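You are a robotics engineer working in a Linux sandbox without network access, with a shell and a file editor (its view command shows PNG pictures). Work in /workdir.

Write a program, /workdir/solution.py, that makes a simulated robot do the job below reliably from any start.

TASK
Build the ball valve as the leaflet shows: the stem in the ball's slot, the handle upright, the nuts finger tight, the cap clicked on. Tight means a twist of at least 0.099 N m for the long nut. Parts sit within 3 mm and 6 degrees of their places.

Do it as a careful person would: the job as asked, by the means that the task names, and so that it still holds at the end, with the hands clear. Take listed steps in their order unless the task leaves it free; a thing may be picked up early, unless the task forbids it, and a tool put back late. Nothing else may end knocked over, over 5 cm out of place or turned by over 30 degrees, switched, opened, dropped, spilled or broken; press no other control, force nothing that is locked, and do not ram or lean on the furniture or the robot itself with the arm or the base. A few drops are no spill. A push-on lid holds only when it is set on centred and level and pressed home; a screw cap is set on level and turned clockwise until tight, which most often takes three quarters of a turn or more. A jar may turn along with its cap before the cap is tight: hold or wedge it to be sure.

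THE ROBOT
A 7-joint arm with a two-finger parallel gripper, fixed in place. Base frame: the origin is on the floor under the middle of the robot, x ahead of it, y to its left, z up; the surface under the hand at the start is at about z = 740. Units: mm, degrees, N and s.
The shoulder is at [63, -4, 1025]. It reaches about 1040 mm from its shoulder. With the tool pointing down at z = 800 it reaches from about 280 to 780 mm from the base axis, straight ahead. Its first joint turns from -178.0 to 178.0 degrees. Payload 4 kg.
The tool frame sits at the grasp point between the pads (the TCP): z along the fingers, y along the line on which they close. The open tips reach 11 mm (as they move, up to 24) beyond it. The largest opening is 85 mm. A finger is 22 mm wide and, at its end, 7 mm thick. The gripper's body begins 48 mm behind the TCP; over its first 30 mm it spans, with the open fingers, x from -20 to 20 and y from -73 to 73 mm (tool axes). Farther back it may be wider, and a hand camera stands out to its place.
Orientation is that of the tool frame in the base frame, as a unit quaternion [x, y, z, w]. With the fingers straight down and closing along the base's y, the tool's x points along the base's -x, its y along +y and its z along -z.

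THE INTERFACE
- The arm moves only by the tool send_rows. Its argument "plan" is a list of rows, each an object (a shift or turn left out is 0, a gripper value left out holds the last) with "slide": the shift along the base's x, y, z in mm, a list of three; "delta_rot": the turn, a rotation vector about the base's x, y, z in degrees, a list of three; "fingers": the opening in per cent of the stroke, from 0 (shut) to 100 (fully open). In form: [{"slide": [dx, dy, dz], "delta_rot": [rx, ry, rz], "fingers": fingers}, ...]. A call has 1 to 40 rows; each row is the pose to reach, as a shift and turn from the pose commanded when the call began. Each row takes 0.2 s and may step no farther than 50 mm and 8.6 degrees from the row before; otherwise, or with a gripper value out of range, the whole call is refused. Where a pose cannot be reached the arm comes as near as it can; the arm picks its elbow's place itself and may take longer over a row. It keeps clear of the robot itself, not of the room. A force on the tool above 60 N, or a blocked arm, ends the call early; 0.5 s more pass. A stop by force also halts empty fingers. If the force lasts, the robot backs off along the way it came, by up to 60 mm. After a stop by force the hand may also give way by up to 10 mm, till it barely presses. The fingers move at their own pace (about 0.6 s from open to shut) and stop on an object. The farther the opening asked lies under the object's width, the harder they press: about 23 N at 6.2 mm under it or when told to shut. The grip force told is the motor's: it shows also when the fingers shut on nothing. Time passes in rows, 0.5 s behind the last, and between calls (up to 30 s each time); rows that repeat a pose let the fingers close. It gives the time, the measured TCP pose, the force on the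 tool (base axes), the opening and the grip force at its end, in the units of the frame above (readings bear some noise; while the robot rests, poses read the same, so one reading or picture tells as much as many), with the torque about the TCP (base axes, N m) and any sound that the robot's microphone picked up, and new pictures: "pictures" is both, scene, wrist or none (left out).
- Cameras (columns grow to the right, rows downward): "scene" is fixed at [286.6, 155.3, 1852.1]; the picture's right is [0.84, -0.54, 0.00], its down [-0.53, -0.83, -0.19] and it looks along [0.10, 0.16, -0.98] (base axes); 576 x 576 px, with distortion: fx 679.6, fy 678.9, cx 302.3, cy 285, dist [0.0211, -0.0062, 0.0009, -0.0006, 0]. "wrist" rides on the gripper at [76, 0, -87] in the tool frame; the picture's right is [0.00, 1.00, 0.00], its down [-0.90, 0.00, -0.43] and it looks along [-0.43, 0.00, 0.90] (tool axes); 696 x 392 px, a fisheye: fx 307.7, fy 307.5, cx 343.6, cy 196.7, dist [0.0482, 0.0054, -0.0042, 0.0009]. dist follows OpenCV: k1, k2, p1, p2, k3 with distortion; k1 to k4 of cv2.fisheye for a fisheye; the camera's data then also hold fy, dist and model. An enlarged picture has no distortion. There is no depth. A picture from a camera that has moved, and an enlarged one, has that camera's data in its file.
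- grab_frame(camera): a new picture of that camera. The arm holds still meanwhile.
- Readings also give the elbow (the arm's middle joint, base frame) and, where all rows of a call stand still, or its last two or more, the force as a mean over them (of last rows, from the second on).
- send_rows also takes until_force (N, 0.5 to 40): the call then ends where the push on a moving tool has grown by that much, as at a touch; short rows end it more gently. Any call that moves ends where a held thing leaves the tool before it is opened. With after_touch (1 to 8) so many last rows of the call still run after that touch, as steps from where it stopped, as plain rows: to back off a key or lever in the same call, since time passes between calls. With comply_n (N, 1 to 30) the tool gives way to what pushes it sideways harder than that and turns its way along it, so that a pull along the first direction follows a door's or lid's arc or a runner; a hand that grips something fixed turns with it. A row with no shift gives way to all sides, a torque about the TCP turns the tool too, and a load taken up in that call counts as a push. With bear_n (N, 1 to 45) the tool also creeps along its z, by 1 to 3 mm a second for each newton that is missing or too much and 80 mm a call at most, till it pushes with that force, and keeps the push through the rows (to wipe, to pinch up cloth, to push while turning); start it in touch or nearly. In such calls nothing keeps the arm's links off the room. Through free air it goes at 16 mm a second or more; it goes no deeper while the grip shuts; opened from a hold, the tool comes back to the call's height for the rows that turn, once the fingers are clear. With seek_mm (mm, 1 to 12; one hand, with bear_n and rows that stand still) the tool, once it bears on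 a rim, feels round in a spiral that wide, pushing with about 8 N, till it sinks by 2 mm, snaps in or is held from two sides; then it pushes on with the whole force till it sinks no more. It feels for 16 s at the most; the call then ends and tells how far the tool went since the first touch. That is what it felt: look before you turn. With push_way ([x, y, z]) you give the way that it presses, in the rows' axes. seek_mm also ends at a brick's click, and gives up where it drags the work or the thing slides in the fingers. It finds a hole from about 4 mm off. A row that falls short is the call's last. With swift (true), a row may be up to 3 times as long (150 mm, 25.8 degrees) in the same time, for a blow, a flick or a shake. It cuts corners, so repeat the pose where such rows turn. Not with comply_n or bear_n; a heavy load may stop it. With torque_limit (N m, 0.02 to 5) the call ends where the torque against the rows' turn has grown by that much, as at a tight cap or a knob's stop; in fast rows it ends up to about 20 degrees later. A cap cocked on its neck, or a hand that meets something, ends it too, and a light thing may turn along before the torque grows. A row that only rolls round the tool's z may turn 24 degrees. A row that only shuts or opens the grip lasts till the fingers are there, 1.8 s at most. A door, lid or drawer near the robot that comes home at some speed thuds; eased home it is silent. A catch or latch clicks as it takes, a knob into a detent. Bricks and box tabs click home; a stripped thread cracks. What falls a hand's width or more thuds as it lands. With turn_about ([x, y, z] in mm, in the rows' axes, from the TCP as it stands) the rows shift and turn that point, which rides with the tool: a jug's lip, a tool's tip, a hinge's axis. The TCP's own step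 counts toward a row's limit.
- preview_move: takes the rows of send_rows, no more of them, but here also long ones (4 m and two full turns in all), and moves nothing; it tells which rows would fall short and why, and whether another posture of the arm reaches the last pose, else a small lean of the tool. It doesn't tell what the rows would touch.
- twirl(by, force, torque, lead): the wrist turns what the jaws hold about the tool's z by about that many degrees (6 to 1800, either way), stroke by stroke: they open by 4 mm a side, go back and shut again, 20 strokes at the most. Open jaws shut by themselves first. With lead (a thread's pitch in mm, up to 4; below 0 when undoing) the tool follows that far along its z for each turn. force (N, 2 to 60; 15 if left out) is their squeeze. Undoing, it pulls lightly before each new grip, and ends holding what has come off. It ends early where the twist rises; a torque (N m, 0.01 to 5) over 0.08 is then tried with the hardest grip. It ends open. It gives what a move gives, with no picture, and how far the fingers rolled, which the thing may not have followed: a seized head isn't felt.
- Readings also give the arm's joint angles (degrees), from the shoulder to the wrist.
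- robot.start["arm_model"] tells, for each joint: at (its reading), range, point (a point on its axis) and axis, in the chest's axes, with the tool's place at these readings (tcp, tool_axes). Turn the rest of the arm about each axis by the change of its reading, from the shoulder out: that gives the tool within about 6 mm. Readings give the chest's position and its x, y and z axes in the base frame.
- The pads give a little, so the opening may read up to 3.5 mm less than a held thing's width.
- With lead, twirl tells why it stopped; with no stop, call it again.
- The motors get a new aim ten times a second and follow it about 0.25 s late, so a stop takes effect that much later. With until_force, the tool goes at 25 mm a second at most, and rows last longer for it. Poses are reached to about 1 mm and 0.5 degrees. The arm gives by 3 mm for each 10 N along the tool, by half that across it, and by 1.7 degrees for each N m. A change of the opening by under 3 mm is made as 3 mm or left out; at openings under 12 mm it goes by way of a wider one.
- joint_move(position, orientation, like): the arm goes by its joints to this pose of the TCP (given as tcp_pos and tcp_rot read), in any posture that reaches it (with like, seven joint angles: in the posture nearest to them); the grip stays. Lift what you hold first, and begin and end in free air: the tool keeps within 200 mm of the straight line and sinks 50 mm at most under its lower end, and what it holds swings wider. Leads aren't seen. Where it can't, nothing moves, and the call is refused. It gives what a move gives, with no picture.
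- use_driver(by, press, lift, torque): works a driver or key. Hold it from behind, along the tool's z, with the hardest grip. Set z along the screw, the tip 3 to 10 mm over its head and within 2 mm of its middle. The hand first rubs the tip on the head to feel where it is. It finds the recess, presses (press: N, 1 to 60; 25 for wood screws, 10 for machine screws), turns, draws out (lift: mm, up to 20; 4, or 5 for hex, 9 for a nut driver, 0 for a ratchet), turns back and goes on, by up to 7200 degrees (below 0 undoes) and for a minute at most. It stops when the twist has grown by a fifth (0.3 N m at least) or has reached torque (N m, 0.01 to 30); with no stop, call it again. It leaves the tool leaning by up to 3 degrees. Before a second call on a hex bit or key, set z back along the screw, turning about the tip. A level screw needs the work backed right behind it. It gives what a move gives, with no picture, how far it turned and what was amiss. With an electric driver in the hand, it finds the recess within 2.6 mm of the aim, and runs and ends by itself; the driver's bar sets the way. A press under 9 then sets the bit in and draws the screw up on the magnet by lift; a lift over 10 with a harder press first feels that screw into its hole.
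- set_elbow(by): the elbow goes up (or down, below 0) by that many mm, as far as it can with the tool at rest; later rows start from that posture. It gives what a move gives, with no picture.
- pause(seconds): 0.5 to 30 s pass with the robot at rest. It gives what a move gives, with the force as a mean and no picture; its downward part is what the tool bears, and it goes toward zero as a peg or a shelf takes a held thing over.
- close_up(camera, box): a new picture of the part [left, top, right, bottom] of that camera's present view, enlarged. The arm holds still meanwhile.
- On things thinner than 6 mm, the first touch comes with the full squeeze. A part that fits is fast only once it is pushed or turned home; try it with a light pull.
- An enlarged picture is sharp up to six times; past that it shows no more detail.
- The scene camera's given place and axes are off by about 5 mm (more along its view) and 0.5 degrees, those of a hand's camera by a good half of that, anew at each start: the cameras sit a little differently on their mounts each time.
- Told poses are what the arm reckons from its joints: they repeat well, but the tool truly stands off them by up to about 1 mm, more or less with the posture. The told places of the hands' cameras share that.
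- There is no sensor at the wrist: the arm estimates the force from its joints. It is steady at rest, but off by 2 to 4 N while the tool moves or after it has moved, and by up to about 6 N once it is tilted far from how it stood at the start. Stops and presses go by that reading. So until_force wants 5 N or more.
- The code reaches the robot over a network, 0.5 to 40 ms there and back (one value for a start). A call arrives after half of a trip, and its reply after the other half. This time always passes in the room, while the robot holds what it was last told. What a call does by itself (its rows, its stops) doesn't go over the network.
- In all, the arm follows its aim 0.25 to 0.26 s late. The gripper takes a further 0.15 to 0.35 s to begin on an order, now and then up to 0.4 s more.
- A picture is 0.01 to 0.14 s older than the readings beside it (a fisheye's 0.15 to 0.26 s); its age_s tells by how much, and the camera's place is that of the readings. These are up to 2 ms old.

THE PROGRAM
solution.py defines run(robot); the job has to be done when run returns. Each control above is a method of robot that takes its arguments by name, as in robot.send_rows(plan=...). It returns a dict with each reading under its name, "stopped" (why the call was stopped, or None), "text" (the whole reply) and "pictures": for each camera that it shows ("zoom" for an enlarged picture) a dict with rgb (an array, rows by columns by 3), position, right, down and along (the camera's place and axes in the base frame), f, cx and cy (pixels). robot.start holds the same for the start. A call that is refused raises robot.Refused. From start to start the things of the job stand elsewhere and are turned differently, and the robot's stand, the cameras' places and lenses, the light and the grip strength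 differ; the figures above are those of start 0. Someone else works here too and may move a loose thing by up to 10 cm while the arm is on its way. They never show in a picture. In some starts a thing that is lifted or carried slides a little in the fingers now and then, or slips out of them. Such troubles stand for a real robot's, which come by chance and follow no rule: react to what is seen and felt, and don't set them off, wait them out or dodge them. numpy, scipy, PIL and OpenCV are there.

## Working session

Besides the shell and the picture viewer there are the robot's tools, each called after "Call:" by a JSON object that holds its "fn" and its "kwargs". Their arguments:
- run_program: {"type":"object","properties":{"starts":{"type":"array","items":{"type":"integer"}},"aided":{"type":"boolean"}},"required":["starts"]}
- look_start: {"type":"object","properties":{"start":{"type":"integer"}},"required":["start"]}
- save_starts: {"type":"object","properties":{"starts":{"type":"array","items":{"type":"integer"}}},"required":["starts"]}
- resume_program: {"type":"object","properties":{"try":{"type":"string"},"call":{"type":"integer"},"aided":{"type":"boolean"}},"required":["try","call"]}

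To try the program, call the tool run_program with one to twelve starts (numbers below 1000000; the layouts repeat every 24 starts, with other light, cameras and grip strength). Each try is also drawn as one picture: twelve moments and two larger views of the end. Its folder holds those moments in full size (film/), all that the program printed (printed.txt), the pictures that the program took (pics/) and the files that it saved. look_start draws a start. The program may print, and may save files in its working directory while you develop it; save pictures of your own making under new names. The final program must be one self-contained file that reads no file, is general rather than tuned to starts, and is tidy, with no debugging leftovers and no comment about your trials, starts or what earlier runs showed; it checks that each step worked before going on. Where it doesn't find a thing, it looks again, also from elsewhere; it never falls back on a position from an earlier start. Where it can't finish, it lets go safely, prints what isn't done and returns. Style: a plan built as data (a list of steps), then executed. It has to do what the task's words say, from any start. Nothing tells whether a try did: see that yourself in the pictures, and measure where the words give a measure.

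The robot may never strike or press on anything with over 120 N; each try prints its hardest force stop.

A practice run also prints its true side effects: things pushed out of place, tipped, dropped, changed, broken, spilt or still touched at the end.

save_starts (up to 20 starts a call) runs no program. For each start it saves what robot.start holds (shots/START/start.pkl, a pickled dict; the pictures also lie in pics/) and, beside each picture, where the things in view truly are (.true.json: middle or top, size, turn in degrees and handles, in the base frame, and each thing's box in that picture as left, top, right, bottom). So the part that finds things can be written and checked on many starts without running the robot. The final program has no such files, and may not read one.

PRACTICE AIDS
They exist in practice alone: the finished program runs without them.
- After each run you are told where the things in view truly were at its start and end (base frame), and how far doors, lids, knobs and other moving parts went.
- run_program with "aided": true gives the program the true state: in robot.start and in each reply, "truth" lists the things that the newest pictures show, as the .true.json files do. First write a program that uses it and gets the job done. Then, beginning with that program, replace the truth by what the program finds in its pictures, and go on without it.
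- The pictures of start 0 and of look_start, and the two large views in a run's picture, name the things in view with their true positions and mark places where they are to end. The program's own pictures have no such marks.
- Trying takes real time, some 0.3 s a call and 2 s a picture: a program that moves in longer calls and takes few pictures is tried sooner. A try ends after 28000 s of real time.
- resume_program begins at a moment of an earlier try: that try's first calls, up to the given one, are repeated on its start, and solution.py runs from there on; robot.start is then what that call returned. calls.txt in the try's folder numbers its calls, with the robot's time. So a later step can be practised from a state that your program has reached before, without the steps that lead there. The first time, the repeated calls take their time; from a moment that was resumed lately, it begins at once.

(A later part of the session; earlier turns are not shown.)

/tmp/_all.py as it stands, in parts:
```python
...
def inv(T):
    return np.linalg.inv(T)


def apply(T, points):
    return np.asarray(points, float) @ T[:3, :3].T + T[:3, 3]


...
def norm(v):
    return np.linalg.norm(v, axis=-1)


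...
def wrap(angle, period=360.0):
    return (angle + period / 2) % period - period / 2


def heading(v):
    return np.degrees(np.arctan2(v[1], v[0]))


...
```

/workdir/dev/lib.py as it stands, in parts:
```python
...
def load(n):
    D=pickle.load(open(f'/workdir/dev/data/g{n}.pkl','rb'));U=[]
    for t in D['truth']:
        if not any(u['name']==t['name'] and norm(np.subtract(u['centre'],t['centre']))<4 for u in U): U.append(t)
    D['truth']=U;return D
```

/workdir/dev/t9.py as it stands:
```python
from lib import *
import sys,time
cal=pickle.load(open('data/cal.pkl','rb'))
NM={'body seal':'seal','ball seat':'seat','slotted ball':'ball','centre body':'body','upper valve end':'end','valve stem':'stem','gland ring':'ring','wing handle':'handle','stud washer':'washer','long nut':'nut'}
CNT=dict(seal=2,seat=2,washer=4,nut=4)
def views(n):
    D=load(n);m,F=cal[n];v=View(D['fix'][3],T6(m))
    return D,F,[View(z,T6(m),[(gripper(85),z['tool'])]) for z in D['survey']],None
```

View /tmp/a.png

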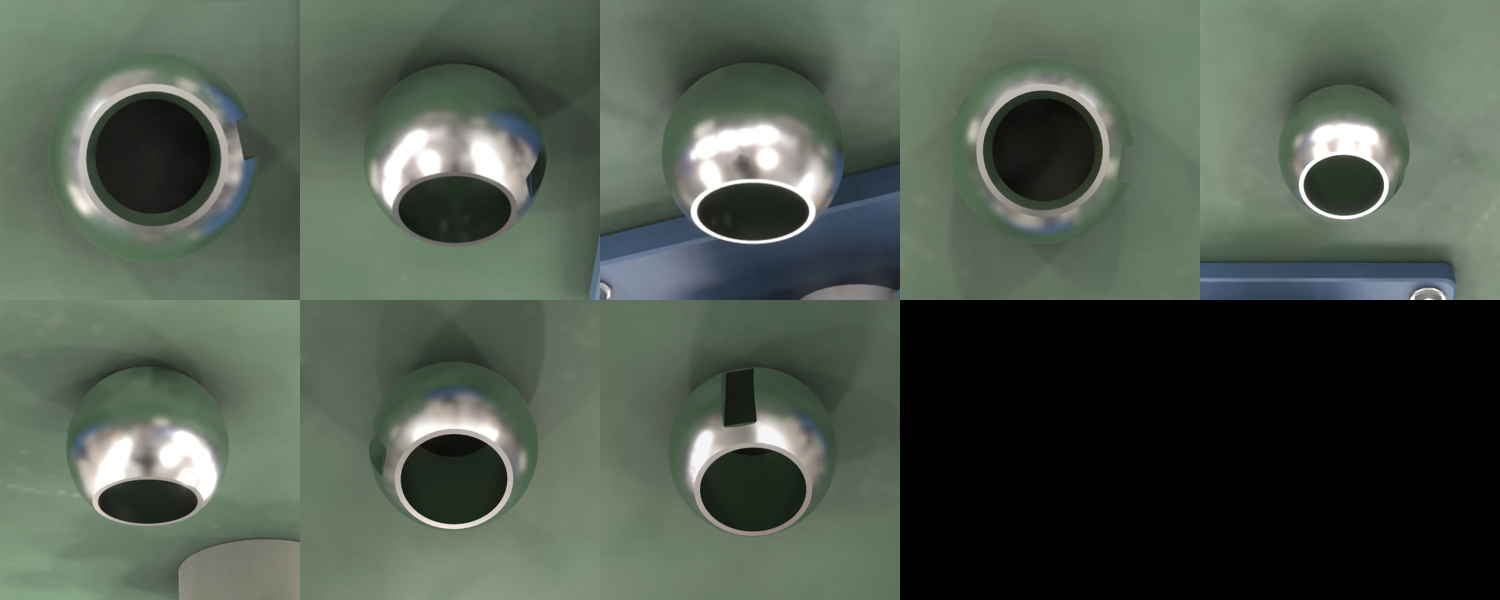

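```bash
cd /workdir/dev; cat > t14.py <<'E'
from t9 import *
for nm in ('valve stem','gland ring','wing handle','centre body','slotted ball','upper valve end'):
    print(nm)
    out=[]
    for n in range(24):
        D=load(n);F=cal[n][1]
        for t in D['truth']:
            if t['name']==nm:
                c=apply(inv(F),t['centre']);out.append(f"{n}:({c[0]:.0f},{c[1]:.0f},{c[2]:.0f}) r{norm(np.array(t['centre'][:2])-[60,0]):.0f} y{wrap(t['yaw']-heading(F[:3,0])):.0f} t{t['tilt']}")
    print('  '.join(out))
E
python3 t14.py; tail -n +15 /tmp/t11.txt
```

```text
valve stem
0:(157,-104,12) r482 y0 t90  1:(172,-107,12) r453 y4 t90  2:(158,-106,12) r433 y-0 t90  3:(156,-106,12) r518 y-0 t90  4:(157,-104,11) r418 y-0 t90  5:(156,-105,12) r468 y-0 t90  6:(156,-104,12) r407 y0 t90  7:(176,-103,12) r439 y-0 t90  8:(158,-105,12) r418 y-0 t90  9:(157,-104,12) r355 y0 t90  10:(156,-106,11) r482 y-0 t90  11:(156,-105,12) r482 y-0 t90  12:(157,-103,13) r355 y0 t90  13:(173,-115,12) r362 y-3 t90  14:(158,-104,12) r524 y0 t90  15:(159,-105,11) r482 y0 t90  16:(156,-105,12) r423 y0 t90  17:(175,-117,12) r496 y1 t90  18:(159,-102,12) r530 y0 t90  19:(156,-105,12) r469 y0 t90  20:(157,-105,11) r433 y-0 t90  21:(157,-104,13) r418 y-0 t90  22:(157,-105,12) r543 y-0 t90  23:(157,-105,11) r423 y-0 t90
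gland ring
0:(209,-99,17) r501 y0 t90  1:(208,-100,17) r475 y0 t90  2:(210,-100,17) r455 y-0 t90  3:(208,-100,17) r527 y-0 t90  4:(209,-99,16) r428 y-0 t90  5:(208,-100,17) r477 y-0 t90  6:(208,-99,17) r439 y0 t90  7:(210,-99,17) r455 y-0 t90  8:(210,-100,17) r428 y-0 t90  9:(209,-99,17) r371 y0 t90  10:(208,-102,16) r501 y-0 t90  11:(208,-101,17) r501 y-0 t90  12:(209,-98,18) r371 y0 t90  13:(208,-100,17) r389 y0 t90  14:(209,-101,17) r535 y0 t90  15:(211,-100,16) r501 y0 t90  16:(209,-101,17) r438 y0 t90  17:(208,-102,17) r517 y-0 t90  18:(211,-100,17) r544 y0 t90  19:(209,-100,17) r473 y0 t90  20:(210,-99,16) r455 y-0 t90  21:(209,-99,18) r428 y-0 t90  22:(210,-100,17) r566 y-0 t90  23:(209,-101,16) r438 y-0 t90
wing handle
0:(261,-99,41) r521 y0 t90  1:(260,-100,41) r501 y0 t90  2:(262,-101,41) r475 y-0 t90  3:(260,-101,41) r536 y-0 t90  4:(261,-99,40) r439 y-0 t90  5:(260,-100,41) r487 y-0 t90  6:(260,-99,41) r472 y0 t90  7:(262,-100,41) r475 y-0 t90  8:(262,-100,41) r439 y-0 t90  9:(261,-99,41) r390 y0 t90  10:(260,-101,40) r521 y-0 t90  11:(260,-100,41) r521 y-0 t90  12:(261,-98,42) r390 y0 t90  13:(261,-100,41) r413 y0 t90  14:(262,-101,41) r549 y0 t90  15:(262,-100,41) r521 y0 t90  16:(260,-100,41) r455 y0 t90  17:(260,-102,41) r530 y-0 t90  18:(262,-100,41) r561 y0 t90  19:(260,-99,41) r478 y0 t90  20:(261,-100,40) r475 y-0 t90  21:(261,-99,42) r439 y-0 t90  22:(261,-100,41) r587 y-0 t90  23:(261,-100,40) r455 y-0 t90
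centre body
0:(104,-208,23) r369 y-67 t0  1:(39,-138,23) r388 y102 t0  2:(-138,-57,23) r500 y-80 t0  3:(-57,-174,23) r491 y-36 t0  4:(-70,98,22) r655 y73 t0  5:(-139,-69,23) r575 y-106 t0  6:(56,-186,22) r289 y20 t0  7:(73,-138,22) r385 y-70 t0  8:(-395,-67,23) r705 y109 t0  9:(-400,-104,23) r611 y-141 t0  10:(-140,-61,22) r544 y-82 t0  11:(51,-164,23) r410 y-24 t0  12:(-99,-94,23) r412 y75 t0  13:(-159,-164,23) r358 y-118 t0  14:(-93,-170,23) r490 y65 t0  15:(-101,-81,22) r512 y-146 t0  16:(39,-177,23) r350 y-25 t0  17:(-177,-142,23) r541 y-165 t0  18:(20,-141,23) r483 y14 t0  19:(-336,-152,22) r676 y-115 t0  20:(-317,-152,23) r515 y-179 t0  21:(-181,-150,23) r492 y141 t0  22:(-373,50,22) r765 y-71 t0  23:(93,-138,22) r385 y-4 t0
slotted ball
0:(-120,-186,16) r418 y-50 t0  1:(-355,-26,16) r607 y128 t0  2:(-357,28,16) r681 y109 t0  3:(-212,-152,17) r589 y-83 t0  4:(-12,-98,15) r451 y-168 t0  5:(-71,87,16) r692 y-95 t0  6:(-129,-69,16) r394 y-160 t0  7:(-141,-12,16) r542 y-41 t0  8:(-136,-161,16) r457 y-23 t0  9:(-309,-206,16) r479 y-7 t0  10:(-64,-164,15) r423 y-27 t0  11:(-374,-193,16) r564 y-142 t0  12:(-217,253,16) r776 y98 t0  13:(-33,-125,16) r340 y-100 t0  14:(-364,-99,15) r696 y-171 t0  15:(-303,204,15) r851 y-125 t0  16:(-83,-199,16) r368 y106 t0  17:(-382,-108,16) r693 y-0 t0  18:(-146,-89,16) r571 y168 t0  19:(-131,-137,15) r543 y100 t0  20:(-343,148,16) r772 y-103 t0  21:(45,-151,16) r383 y-175 t0  22:(-118,-62,16) r572 y160 t0  23:(-266,173,16) r783 y153 t0
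upper valve end
0:(-290,-184,15) r510 y-99 t0  1:(-219,-170,15) r412 y50 t0  2:(-254,-175,15) r457 y-38 t0  3:(-336,-105,16) r705 y30 t0  4:(-135,-143,14) r470 y-44 t0  5:(-306,-141,15) r620 y134 t0  6:(-339,-171,15) r404 y85 t0  7:(-291,-136,14) r510 y170 t0  8:(-398,79,15) r809 y-173 t0  9:(-210,-129,15) r449 y124 t0  10:(-367,-125,15) r607 y-6 t0  11:(-260,-176,15) r499 y48 t0  12:(58,-206,16) r252 y152 t0  13:(-324,-26,15) r569 y89 t0  14:(-243,-148,14) r582 y108 t0  15:(-268,-171,14) r509 y-85 t0  16:(-317,-88,15) r597 y-173 t0  17:(-287,-133,15) r611 y-0 t0  18:(-400,-30,15) r749 y-38 t0  19:(-28,-139,15) r487 y164 t0  20:(-25,-140,14) r387 y149 t0  21:(-375,-101,15) r666 y-54 t0  22:(-320,-146,15) r570 y-5 t0  23:(-363,-40,15) r663 y-149 t0
14  body 56|12 end 71|6 seat 87d 83d|20u seal 96 91|7 ball 39[-364,,-97]|12[,-99,-163] stem 47|32 handle 70|2 ring 80|2 washer 89 88 86 37|27 nut 71 65 64 61|30 cap 58[,309,-103]|25[-159,,,60] 38
15  body 66|11 end 71|7 seat 86d 78d|24u seal 94 90|6 ball 49[-306,,205]|10[-105,,-92] stem 51?|48? handle 72|2 ring 81|2 washer 90 90 89 85|30 nut 79 72 60 33|33 cap 54[,296,-102]|25[-274,,,58] 38
16  body 64|13 end 69|7 seat 79d 76d|20u seal 95 90|2 ball 33[,-83,-199]|9[-168,,,69] stem 51|32 handle 63|2 ring 76|2 washer 87 86 85 83|33 nut 73 66 62 61|32 cap 56[297,-82]|21[121,,43] 37
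17  body 59|12 end 65|7 seat 82d 75d|22u seal 95 92|6 ball 33[-381,-106]|13[-168,,,60] stem 41|29 handle 73|1 ring 74|1 washer 85 82 81 80|35 nut 81 78 70 58|35 cap 44[312,-97]|28[-273,,,52] 37
18  body 60|11 end 58|9 seat 72d 67d|22d seal 94 90|6 ball 36[-148,,-90]|7[-251,,,49] stem 40|28 handle 58|2 ring 68|1 washer 81 80 80 79|31 nut 69 62 60 56|30 cap 42[307,-82]|27[-147,,-89] 37
19  body 60|13 end 63|8 seat 80d 74d|23u seal 95 93|2 ball 33[-131,-136]|6[-259,,,53] stem 48|23 handle 64|2 ring 75|2 washer 80 79 79 76|32 nut 75 70 64 63|31 cap 45[297,-99]|32[-236,,,60] 36
20  body 61|12 end 65|9 seat 73d 72d|20u seal 95 89|5 ball 34[-344,,147]|7[,141,-126] stem 52|28 handle 65|1 ring 73|2 washer 80 80 75 58|31 nut 65 63 60 52|33 cap 50[304,-86]|25[-160,,,62] 39
21  body 61|11 end 67|6 seat 80d 37d|17u seal 96 91|7 ball 22[,,46,-153]|9[-21,,69] stem 47|30 handle 63|2 ring 85|2 washer 86 84 83 83|30 nut 71 70 65 57|36 cap 52[,311,-100]|25[,435,-180] 39
22  body 63|11 end 72|7 seat 89d 87d|25d seal 94 89|7 ball 38[-120,,-62]|5[-185,,,65] stem 50|47 handle 64|1 ring 81|2 washer 90 89 87 79|31 nut 75 75 70 60|28 cap 57[299,-87]|24[-279,,,50] 39
23  body 62|14 end 69|7 seat 83d 74d|22u seal 96 89|7 ball 26[-267,,176]|10[,,99,-135] stem 48|24 handle 73|1 ring 79|1 washer 87 86 84 82|31 nut 65 62 56 54|31 cap 55[295,-96]|23[129,,34] 40
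```

```bash
cd /workdir/runs; cut -c1-700 016_start13/printed.txt | tail -40; echo; cut -c1-400 017_start13/printed.txt | tail -32; tail -5 017_start13/calls.txt; cat 018_start13/printed.txt | cut -c1-250 | tail -60 | grep -v push
```

```text
touch | tcp [-37.35  28.93 135.1 ] lag [0. 0. 0.] F [ 2.7 -0.5 -1.5] op 0.0 30.4 stopped in row 8: the force on the tool changed by as much a 
[-28.96  29.54 107.89]
left [-29.01  30.07  96.93  -0.89  -0.28  -0.05] 0.18
washer [209.21  64.27  15.09  -0.01  -0.    -0.  ] 0.76
grip | tcp [209.59  64.37  37.1 ] lag [0.38 0.09 0.08] F [ 0.1 -0.2 -1.5] op 16.4 37.6  
lifted [209.3   64.3   45.44  -1.77  -0.01  -0.11] 0.71
[ 0.13 -0.24 21.86]
washer held moved [ 0.85 -0.48 -1.16] [-0.16 -1.83  0.  ] 0.78 fixture [ 0.43  0.19  0.37 -0.05 -0.04  0.01] 0.64
touch | tcp [ 28.95  27.95 120.9 ] lag [0. 0. 0.] F [ 2.3  1.5 -0.6] op 16.4 37.6 stopped in row 13: the force on the tool changed by as much  
[28.84 28.8  99.84]
left [ 29.81  28.35 100.02  -0.04  -0.71   0.01] 0.81
  true stud washer [174.12  45.     7.  ] [17.0, 17.0, 2.0] -5.900000000000006 0
  true stud washer [28.15 27.75 98.  ] [17.0, 17.0, 2.0] -44.900000000000006 0
  true stud washer [228.16  25.1    7.  ] [17.0, 17.0, 2.0] 9.099999999999994 0
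  true stud washer [292.13  38.21   7.  ] [17.0, 17.0, 2.0] -16.900000000000006 0
nut [-156.44  -30.15    6.41   83.53   39.64   39.64] 0.84
230.77907715723006 -0.09999999999999643
down | tcp [-144.83  -39.85   26.1 ] lag [-0.09 -0.16 -0.73] F [-0.   1.8  1.9] op 26.8 0.2  
grip | tcp [-144.93  -40.05   26.2 ] lag [-0.19 -0.36 -0.63] F [0.1 1.7 2.2] op 14.8 37.0  
lifted [-155.53  -29.59   47.47   84.4    37.38   43.03] 0.8
[-0.84  0.66 25.18] [-101.88  -94.45   46.13]
turned | tcp [-172.37  -18.5    47.  ] lag [-0.15 -0.38  1.46] F [-1.6 -0.1 -3.5] op 14.8 37.6  
turned [-156.53  -30.81   31.41    0.7     1.41   53.91] 0.84
[ 0.   -0.03  1.  ]
touch | tcp [-171.47  -18.     27.7 ] lag [0. 0. 0.] F [-0.9  1.8 -0.8] op 14.8 38.0 stopped in row 14: the force on the tool changed by as much  
Traceback (most recent call last):
  File "solution.py", line 553, in run
    st=a.move([0,0,-22],step=1.5,until_force=5);x.say('touch',st);a.grip(26);a.go(a.aim@shift(z=-40));x.truth('nut')
                                                                             ~~~~^^^^^^^^^^^^^^^^^^^^
  File "solution.py", line 448, in go
    return self.follow(self.between(self.aim, T, step), opening, **options)
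           ~~~~~~~~~~~^^^^^^^^^^^^^^^^^^^^^^^^^^^^^^^^^^^^^^^^^^^^^^^^^^^^^
  File "solution.py", line 504, in _f
    if r and not o: print('   STOP',self.state['text'].split('chest axes')[1].split('\n',1)[1][:300])
                                    ~~~~~~~~~~~~~~~~~~~~~~~~~~~~~~~~~~~~~~~~~~~~~~~~~~~~~~~^^^
IndexError: list index out of range

joints allow a turn about the tool's z of: [200.0, -160.0]
chest position: [0.1, -0.2, 1024.8]
chest axes: [[1.0, 0.0, 0.0], [0.0, 1.0, 0.0], [0.0, 0.0, 1.0]]
   STOP out of reach, approached as far as the arm can: row 1 (row 1: joint 6 at its end (1 is at the shoulder); short by 19.0 mm and 1.0 degrees)
   STOP out of reach, approached as far as the arm can: row 1 (row 1: joint 6 at its end (1 is at the shoulder); short by 28.0 mm and 1.0 degrees)
nut [-155.28  -30.38   12.04    0.     -0.    133.49] 0.49
193.4863547555242
grip | tcp [-154.95  -30.57   36.5 ] lag [ 0.34 -0.19  0.01] F [-0.9 -0.5 -1.5] op 13.3 37.7  
held [-154.73  -29.63   42.04   -0.08   -0.62  159.38] 0.78
nut held moved [0.47 0.11 0.36] [ 0.22  0.28 -0.8 ] 0.46 fixture [-0.61  0.06  0.28 -0.04 -0.03  0.03] 0.63
touch | tcp [ 29.05  28.95 145.8 ] lag [0. 0. 0.] F [ 1.4 -1.3  0.3] op 13.3 37.6 stopped in row 8: the force on the tool changed by as much a 
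[ 29.36  29.08 121.07]
on [ 28.81  29.58 121.09  -0.14  -0.42 146.69] 0.77
twirl | tcp [ 28.95  29.15 142.2 ] lag [0. 0. 0.] F [-0.6  0.4  0.2] op 21.3 0.1  
320.9 mean force: [0.47, 0.53, 0.1] / fingers rolled: 930.0 / strokes: 6 ['stopped', 'text', 't', 'tcp_pos', 'tcp_rot', 'wrist_force', 'mean force', 'torque', 'opening', 'grip_force', 'joint angles', 'elbow', 'chest position', 'chest axes', 'fingers rolled', 'strokes', 'truth', 'pictures']
  true long nut [ 28.15  28.75 116.  ] [13.0, 15.0, 24.0] -89.89999999999998 0
  true long nut [443.37 -95.53   6.  ] [13.0, 15.0, 24.0] 60.099999999999994 90
  true long nut [421.09  65.44   6.  ] [13.0, 15.0, 24.0] -170.89999999999998 90
on [ 28.4   29.11 116.57   0.04   0.27   0.92] 0.84
twirl | tcp [ 29.25  29.05 140.3 ] lag [0. 0. 0.] F [ 0.5 -0.7 -1.6] op 20.0 0.0  
391.2 mean force: [-0.85, -0.62, -1.67] / fingers rolled: 890.0 / strokes: 6 
  true long nut [ 28.15  28.75 113.  ] [13.0, 15.0, 24.0] 100.10000000000002 0
  true long nut [443.37 -95.53   6.  ] [13.0, 15.0, 24.0] 60.099999999999994 90
  true long nut [421.09  65.44   6.  ] [13.0, 15.0, 24.0] -170.89999999999998 90
on [ 28.45  29.11 113.21   0.17   0.42  11.09] 0.82
twirl | tcp [ 29.15  29.25 138.7 ] lag [0. 0. 0.] F [ 0.8 -0.2 -1. ] op 20.3 0.0  
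454.4 mean force: [-0.29, -0.82, -1.03] / fingers rolled: 555.0 / strokes: 6 / stopped: the twist at the wrist rose to the torque asked for 
  true long nut [ 28.15  28.75 111.  ] [13.0, 15.0, 24.0] -141.89999999999998 0
  true long nut [443.37 -95.53   6.  ] [13.0, 15.0, 24.0] 60.099999999999994 90
  true long nut [421.09  65.44   6.  ] [13.0, 15.0, 24.0] -170.89999999999998 90
  true long nut [ 82.33 -72.16   6.  ] [13.0, 15.0, 24.0] -124.89999999999998 90
on [ 28.38  29.09 110.31   0.82   0.94   2.65] 0.59
193 391.2 s grab_frame
194 391.3 s close_up
195 454.4 s twirl
196 454.4 s grab_frame
197 454.5 s close_up
handle [260.47 -98.28  40.74  92.93  -0.02   0.07] 0.51
down | tcp [ 260.08 -101.05   58.2 ] lag [-0.4   0.23 -0.2 ] F [ 0.2  0.5 -0.8] op 32.0 0.0  
grip | tcp [ 260.38 -101.25   58.3 ] lag [-0.1   0.03 -0.1 ] F [ 1.7  0.5 -0.8] op 18.5 38.3  
front | tcp [  0.05 -84.1   80.4 ] lag [ 0.05  0.04 -0.04] F [ 0.9  0.7 -1.8] op 18.5 38.3  
handle held moved [ 1.59  0.59 -0.29] [ 0.31  2.92 -0.12] 0.72 fixture [ 0.91  0.68 -0.16  0.    0.01 -0.04] 0.39
in | tcp [  0.1 -58.5  80.2] lag [ 0.11 -0.36 -0.24] F [ 0.3 -2.4 -1.6] op 18.5 38.2  
[  0.11 -56.76  -0.25]
left [ -0.55 -60.59  62.7   91.46  -1.02   0.36] 0.56
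  true wing handle [ -0.7 -59.3  61. ] [18.0, 69.0, 8.0] 0.09999999999999432 93
cap [ 306.08 -108.64   13.98   89.74   -7.91   -7.91] 0.82
down | tcp [ 305.6  -113.37   31.8 ] lag [ 0.4  0.2 -0.6] F [1.  0.5 0.3] op 30.4 0.0  
grip | tcp [ 305.5  -113.37   31.7 ] lag [ 0.3  0.2 -0.7] F [0.9 0.5 0.4] op 18.5 38.3  
front | tcp [ -0.24 -90.7   80.9 ] lag [-0.39 -0.18  0.29] F [-0.   1.  -0.9] op 18.5 37.3  
cap held moved [-0.78 -0.13  0.08] [ 0.14 -0.03  0.5 ] 0.89 fixture [ 1.21  0.22 -0.    0.01  0.   -0.05] 0.67
in | tcp [  0.03 -76.1   79.4 ] lag [-0.11 -3.58 -1.21] F [ 0.81 -5.4   0.9 ] op 18.5 38.3  
[ -0.4  -71.79  -1.12]
heard: snap



left [  0.05 -71.69  62.77  90.    -0.     0.  ] 0.0
  true stem cap [ -0.68 -71.3   61.  ] [18.0, 16.0, 15.0] 0.09999999999999432 93
touch | tcp [ -0.14 -89.7   80.3 ] lag [0. 0. 0.] F [1.1 0.  0.1] op 0.0 28.0 stopped in row 12: the force on the tool changed by as much  







  true body seal [-0.8 -0.3 40. ] [58.0, 58.0, 3.0] 0.09999999999999432 0
  true centre body [-0.79 -4.3  64.  ] [74.0, 83.0, 46.0] 0.09999999999999432 0
  true upper valve end [-0.8  0.7 98. ] [80.0, 80.0, 29.0] 90.10000000000002 3
  true stud washer [174.12  45.     7.  ] [17.0, 17.0, 2.0] -5.900000000000006 0
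  true stud washer [28.15 28.75 97.  ] [17.0, 17.0, 2.0] -44.900000000000006 3
  true stud washer [228.16  25.1    7.  ] [17.0, 17.0, 2.0] 9.099999999999994 0
  true stud washer [292.13  38.21   7.  ] [17.0, 17.0, 2.0] -16.900000000000006 0
  true valve stem [ -0.72 -44.3   62.  ] [12.0, 12.0, 56.0] 1.0999999999999943 92
  true gland ring [208.37 -99.94  17.  ] [22.0, 22.0, 10.0] 0.09999999999999432 90
  true wing handle [ -0.7 -59.3  61. ] [18.0, 69.0, 8.0] 1.0999999999999943 92
  true long nut [ 28.15  28.75 111.  ] [13.0, 15.0, 24.0] -141.89999999999998 0
  true long nut [443.37 -95.53   6.  ] [13.0, 15.0, 24.0] 60.099999999999994 90
  true long nut [421.09  65.44   6.  ] [13.0, 15.0, 24.0] -170.89999999999998 90
  true long nut [ 82.33 -72.16   6.  ] [13.0, 15.0, 24.0] -124.89999999999998 90
  true stem cap [ -0.68 -71.3   61.  ] [18.0, 16.0, 15.0] 1.0999999999999943 92
  true ball valve leaflet [-19.3  283.67 133.  ] [420.0, 193.0, 265.0] 10.099999999999994 0
```

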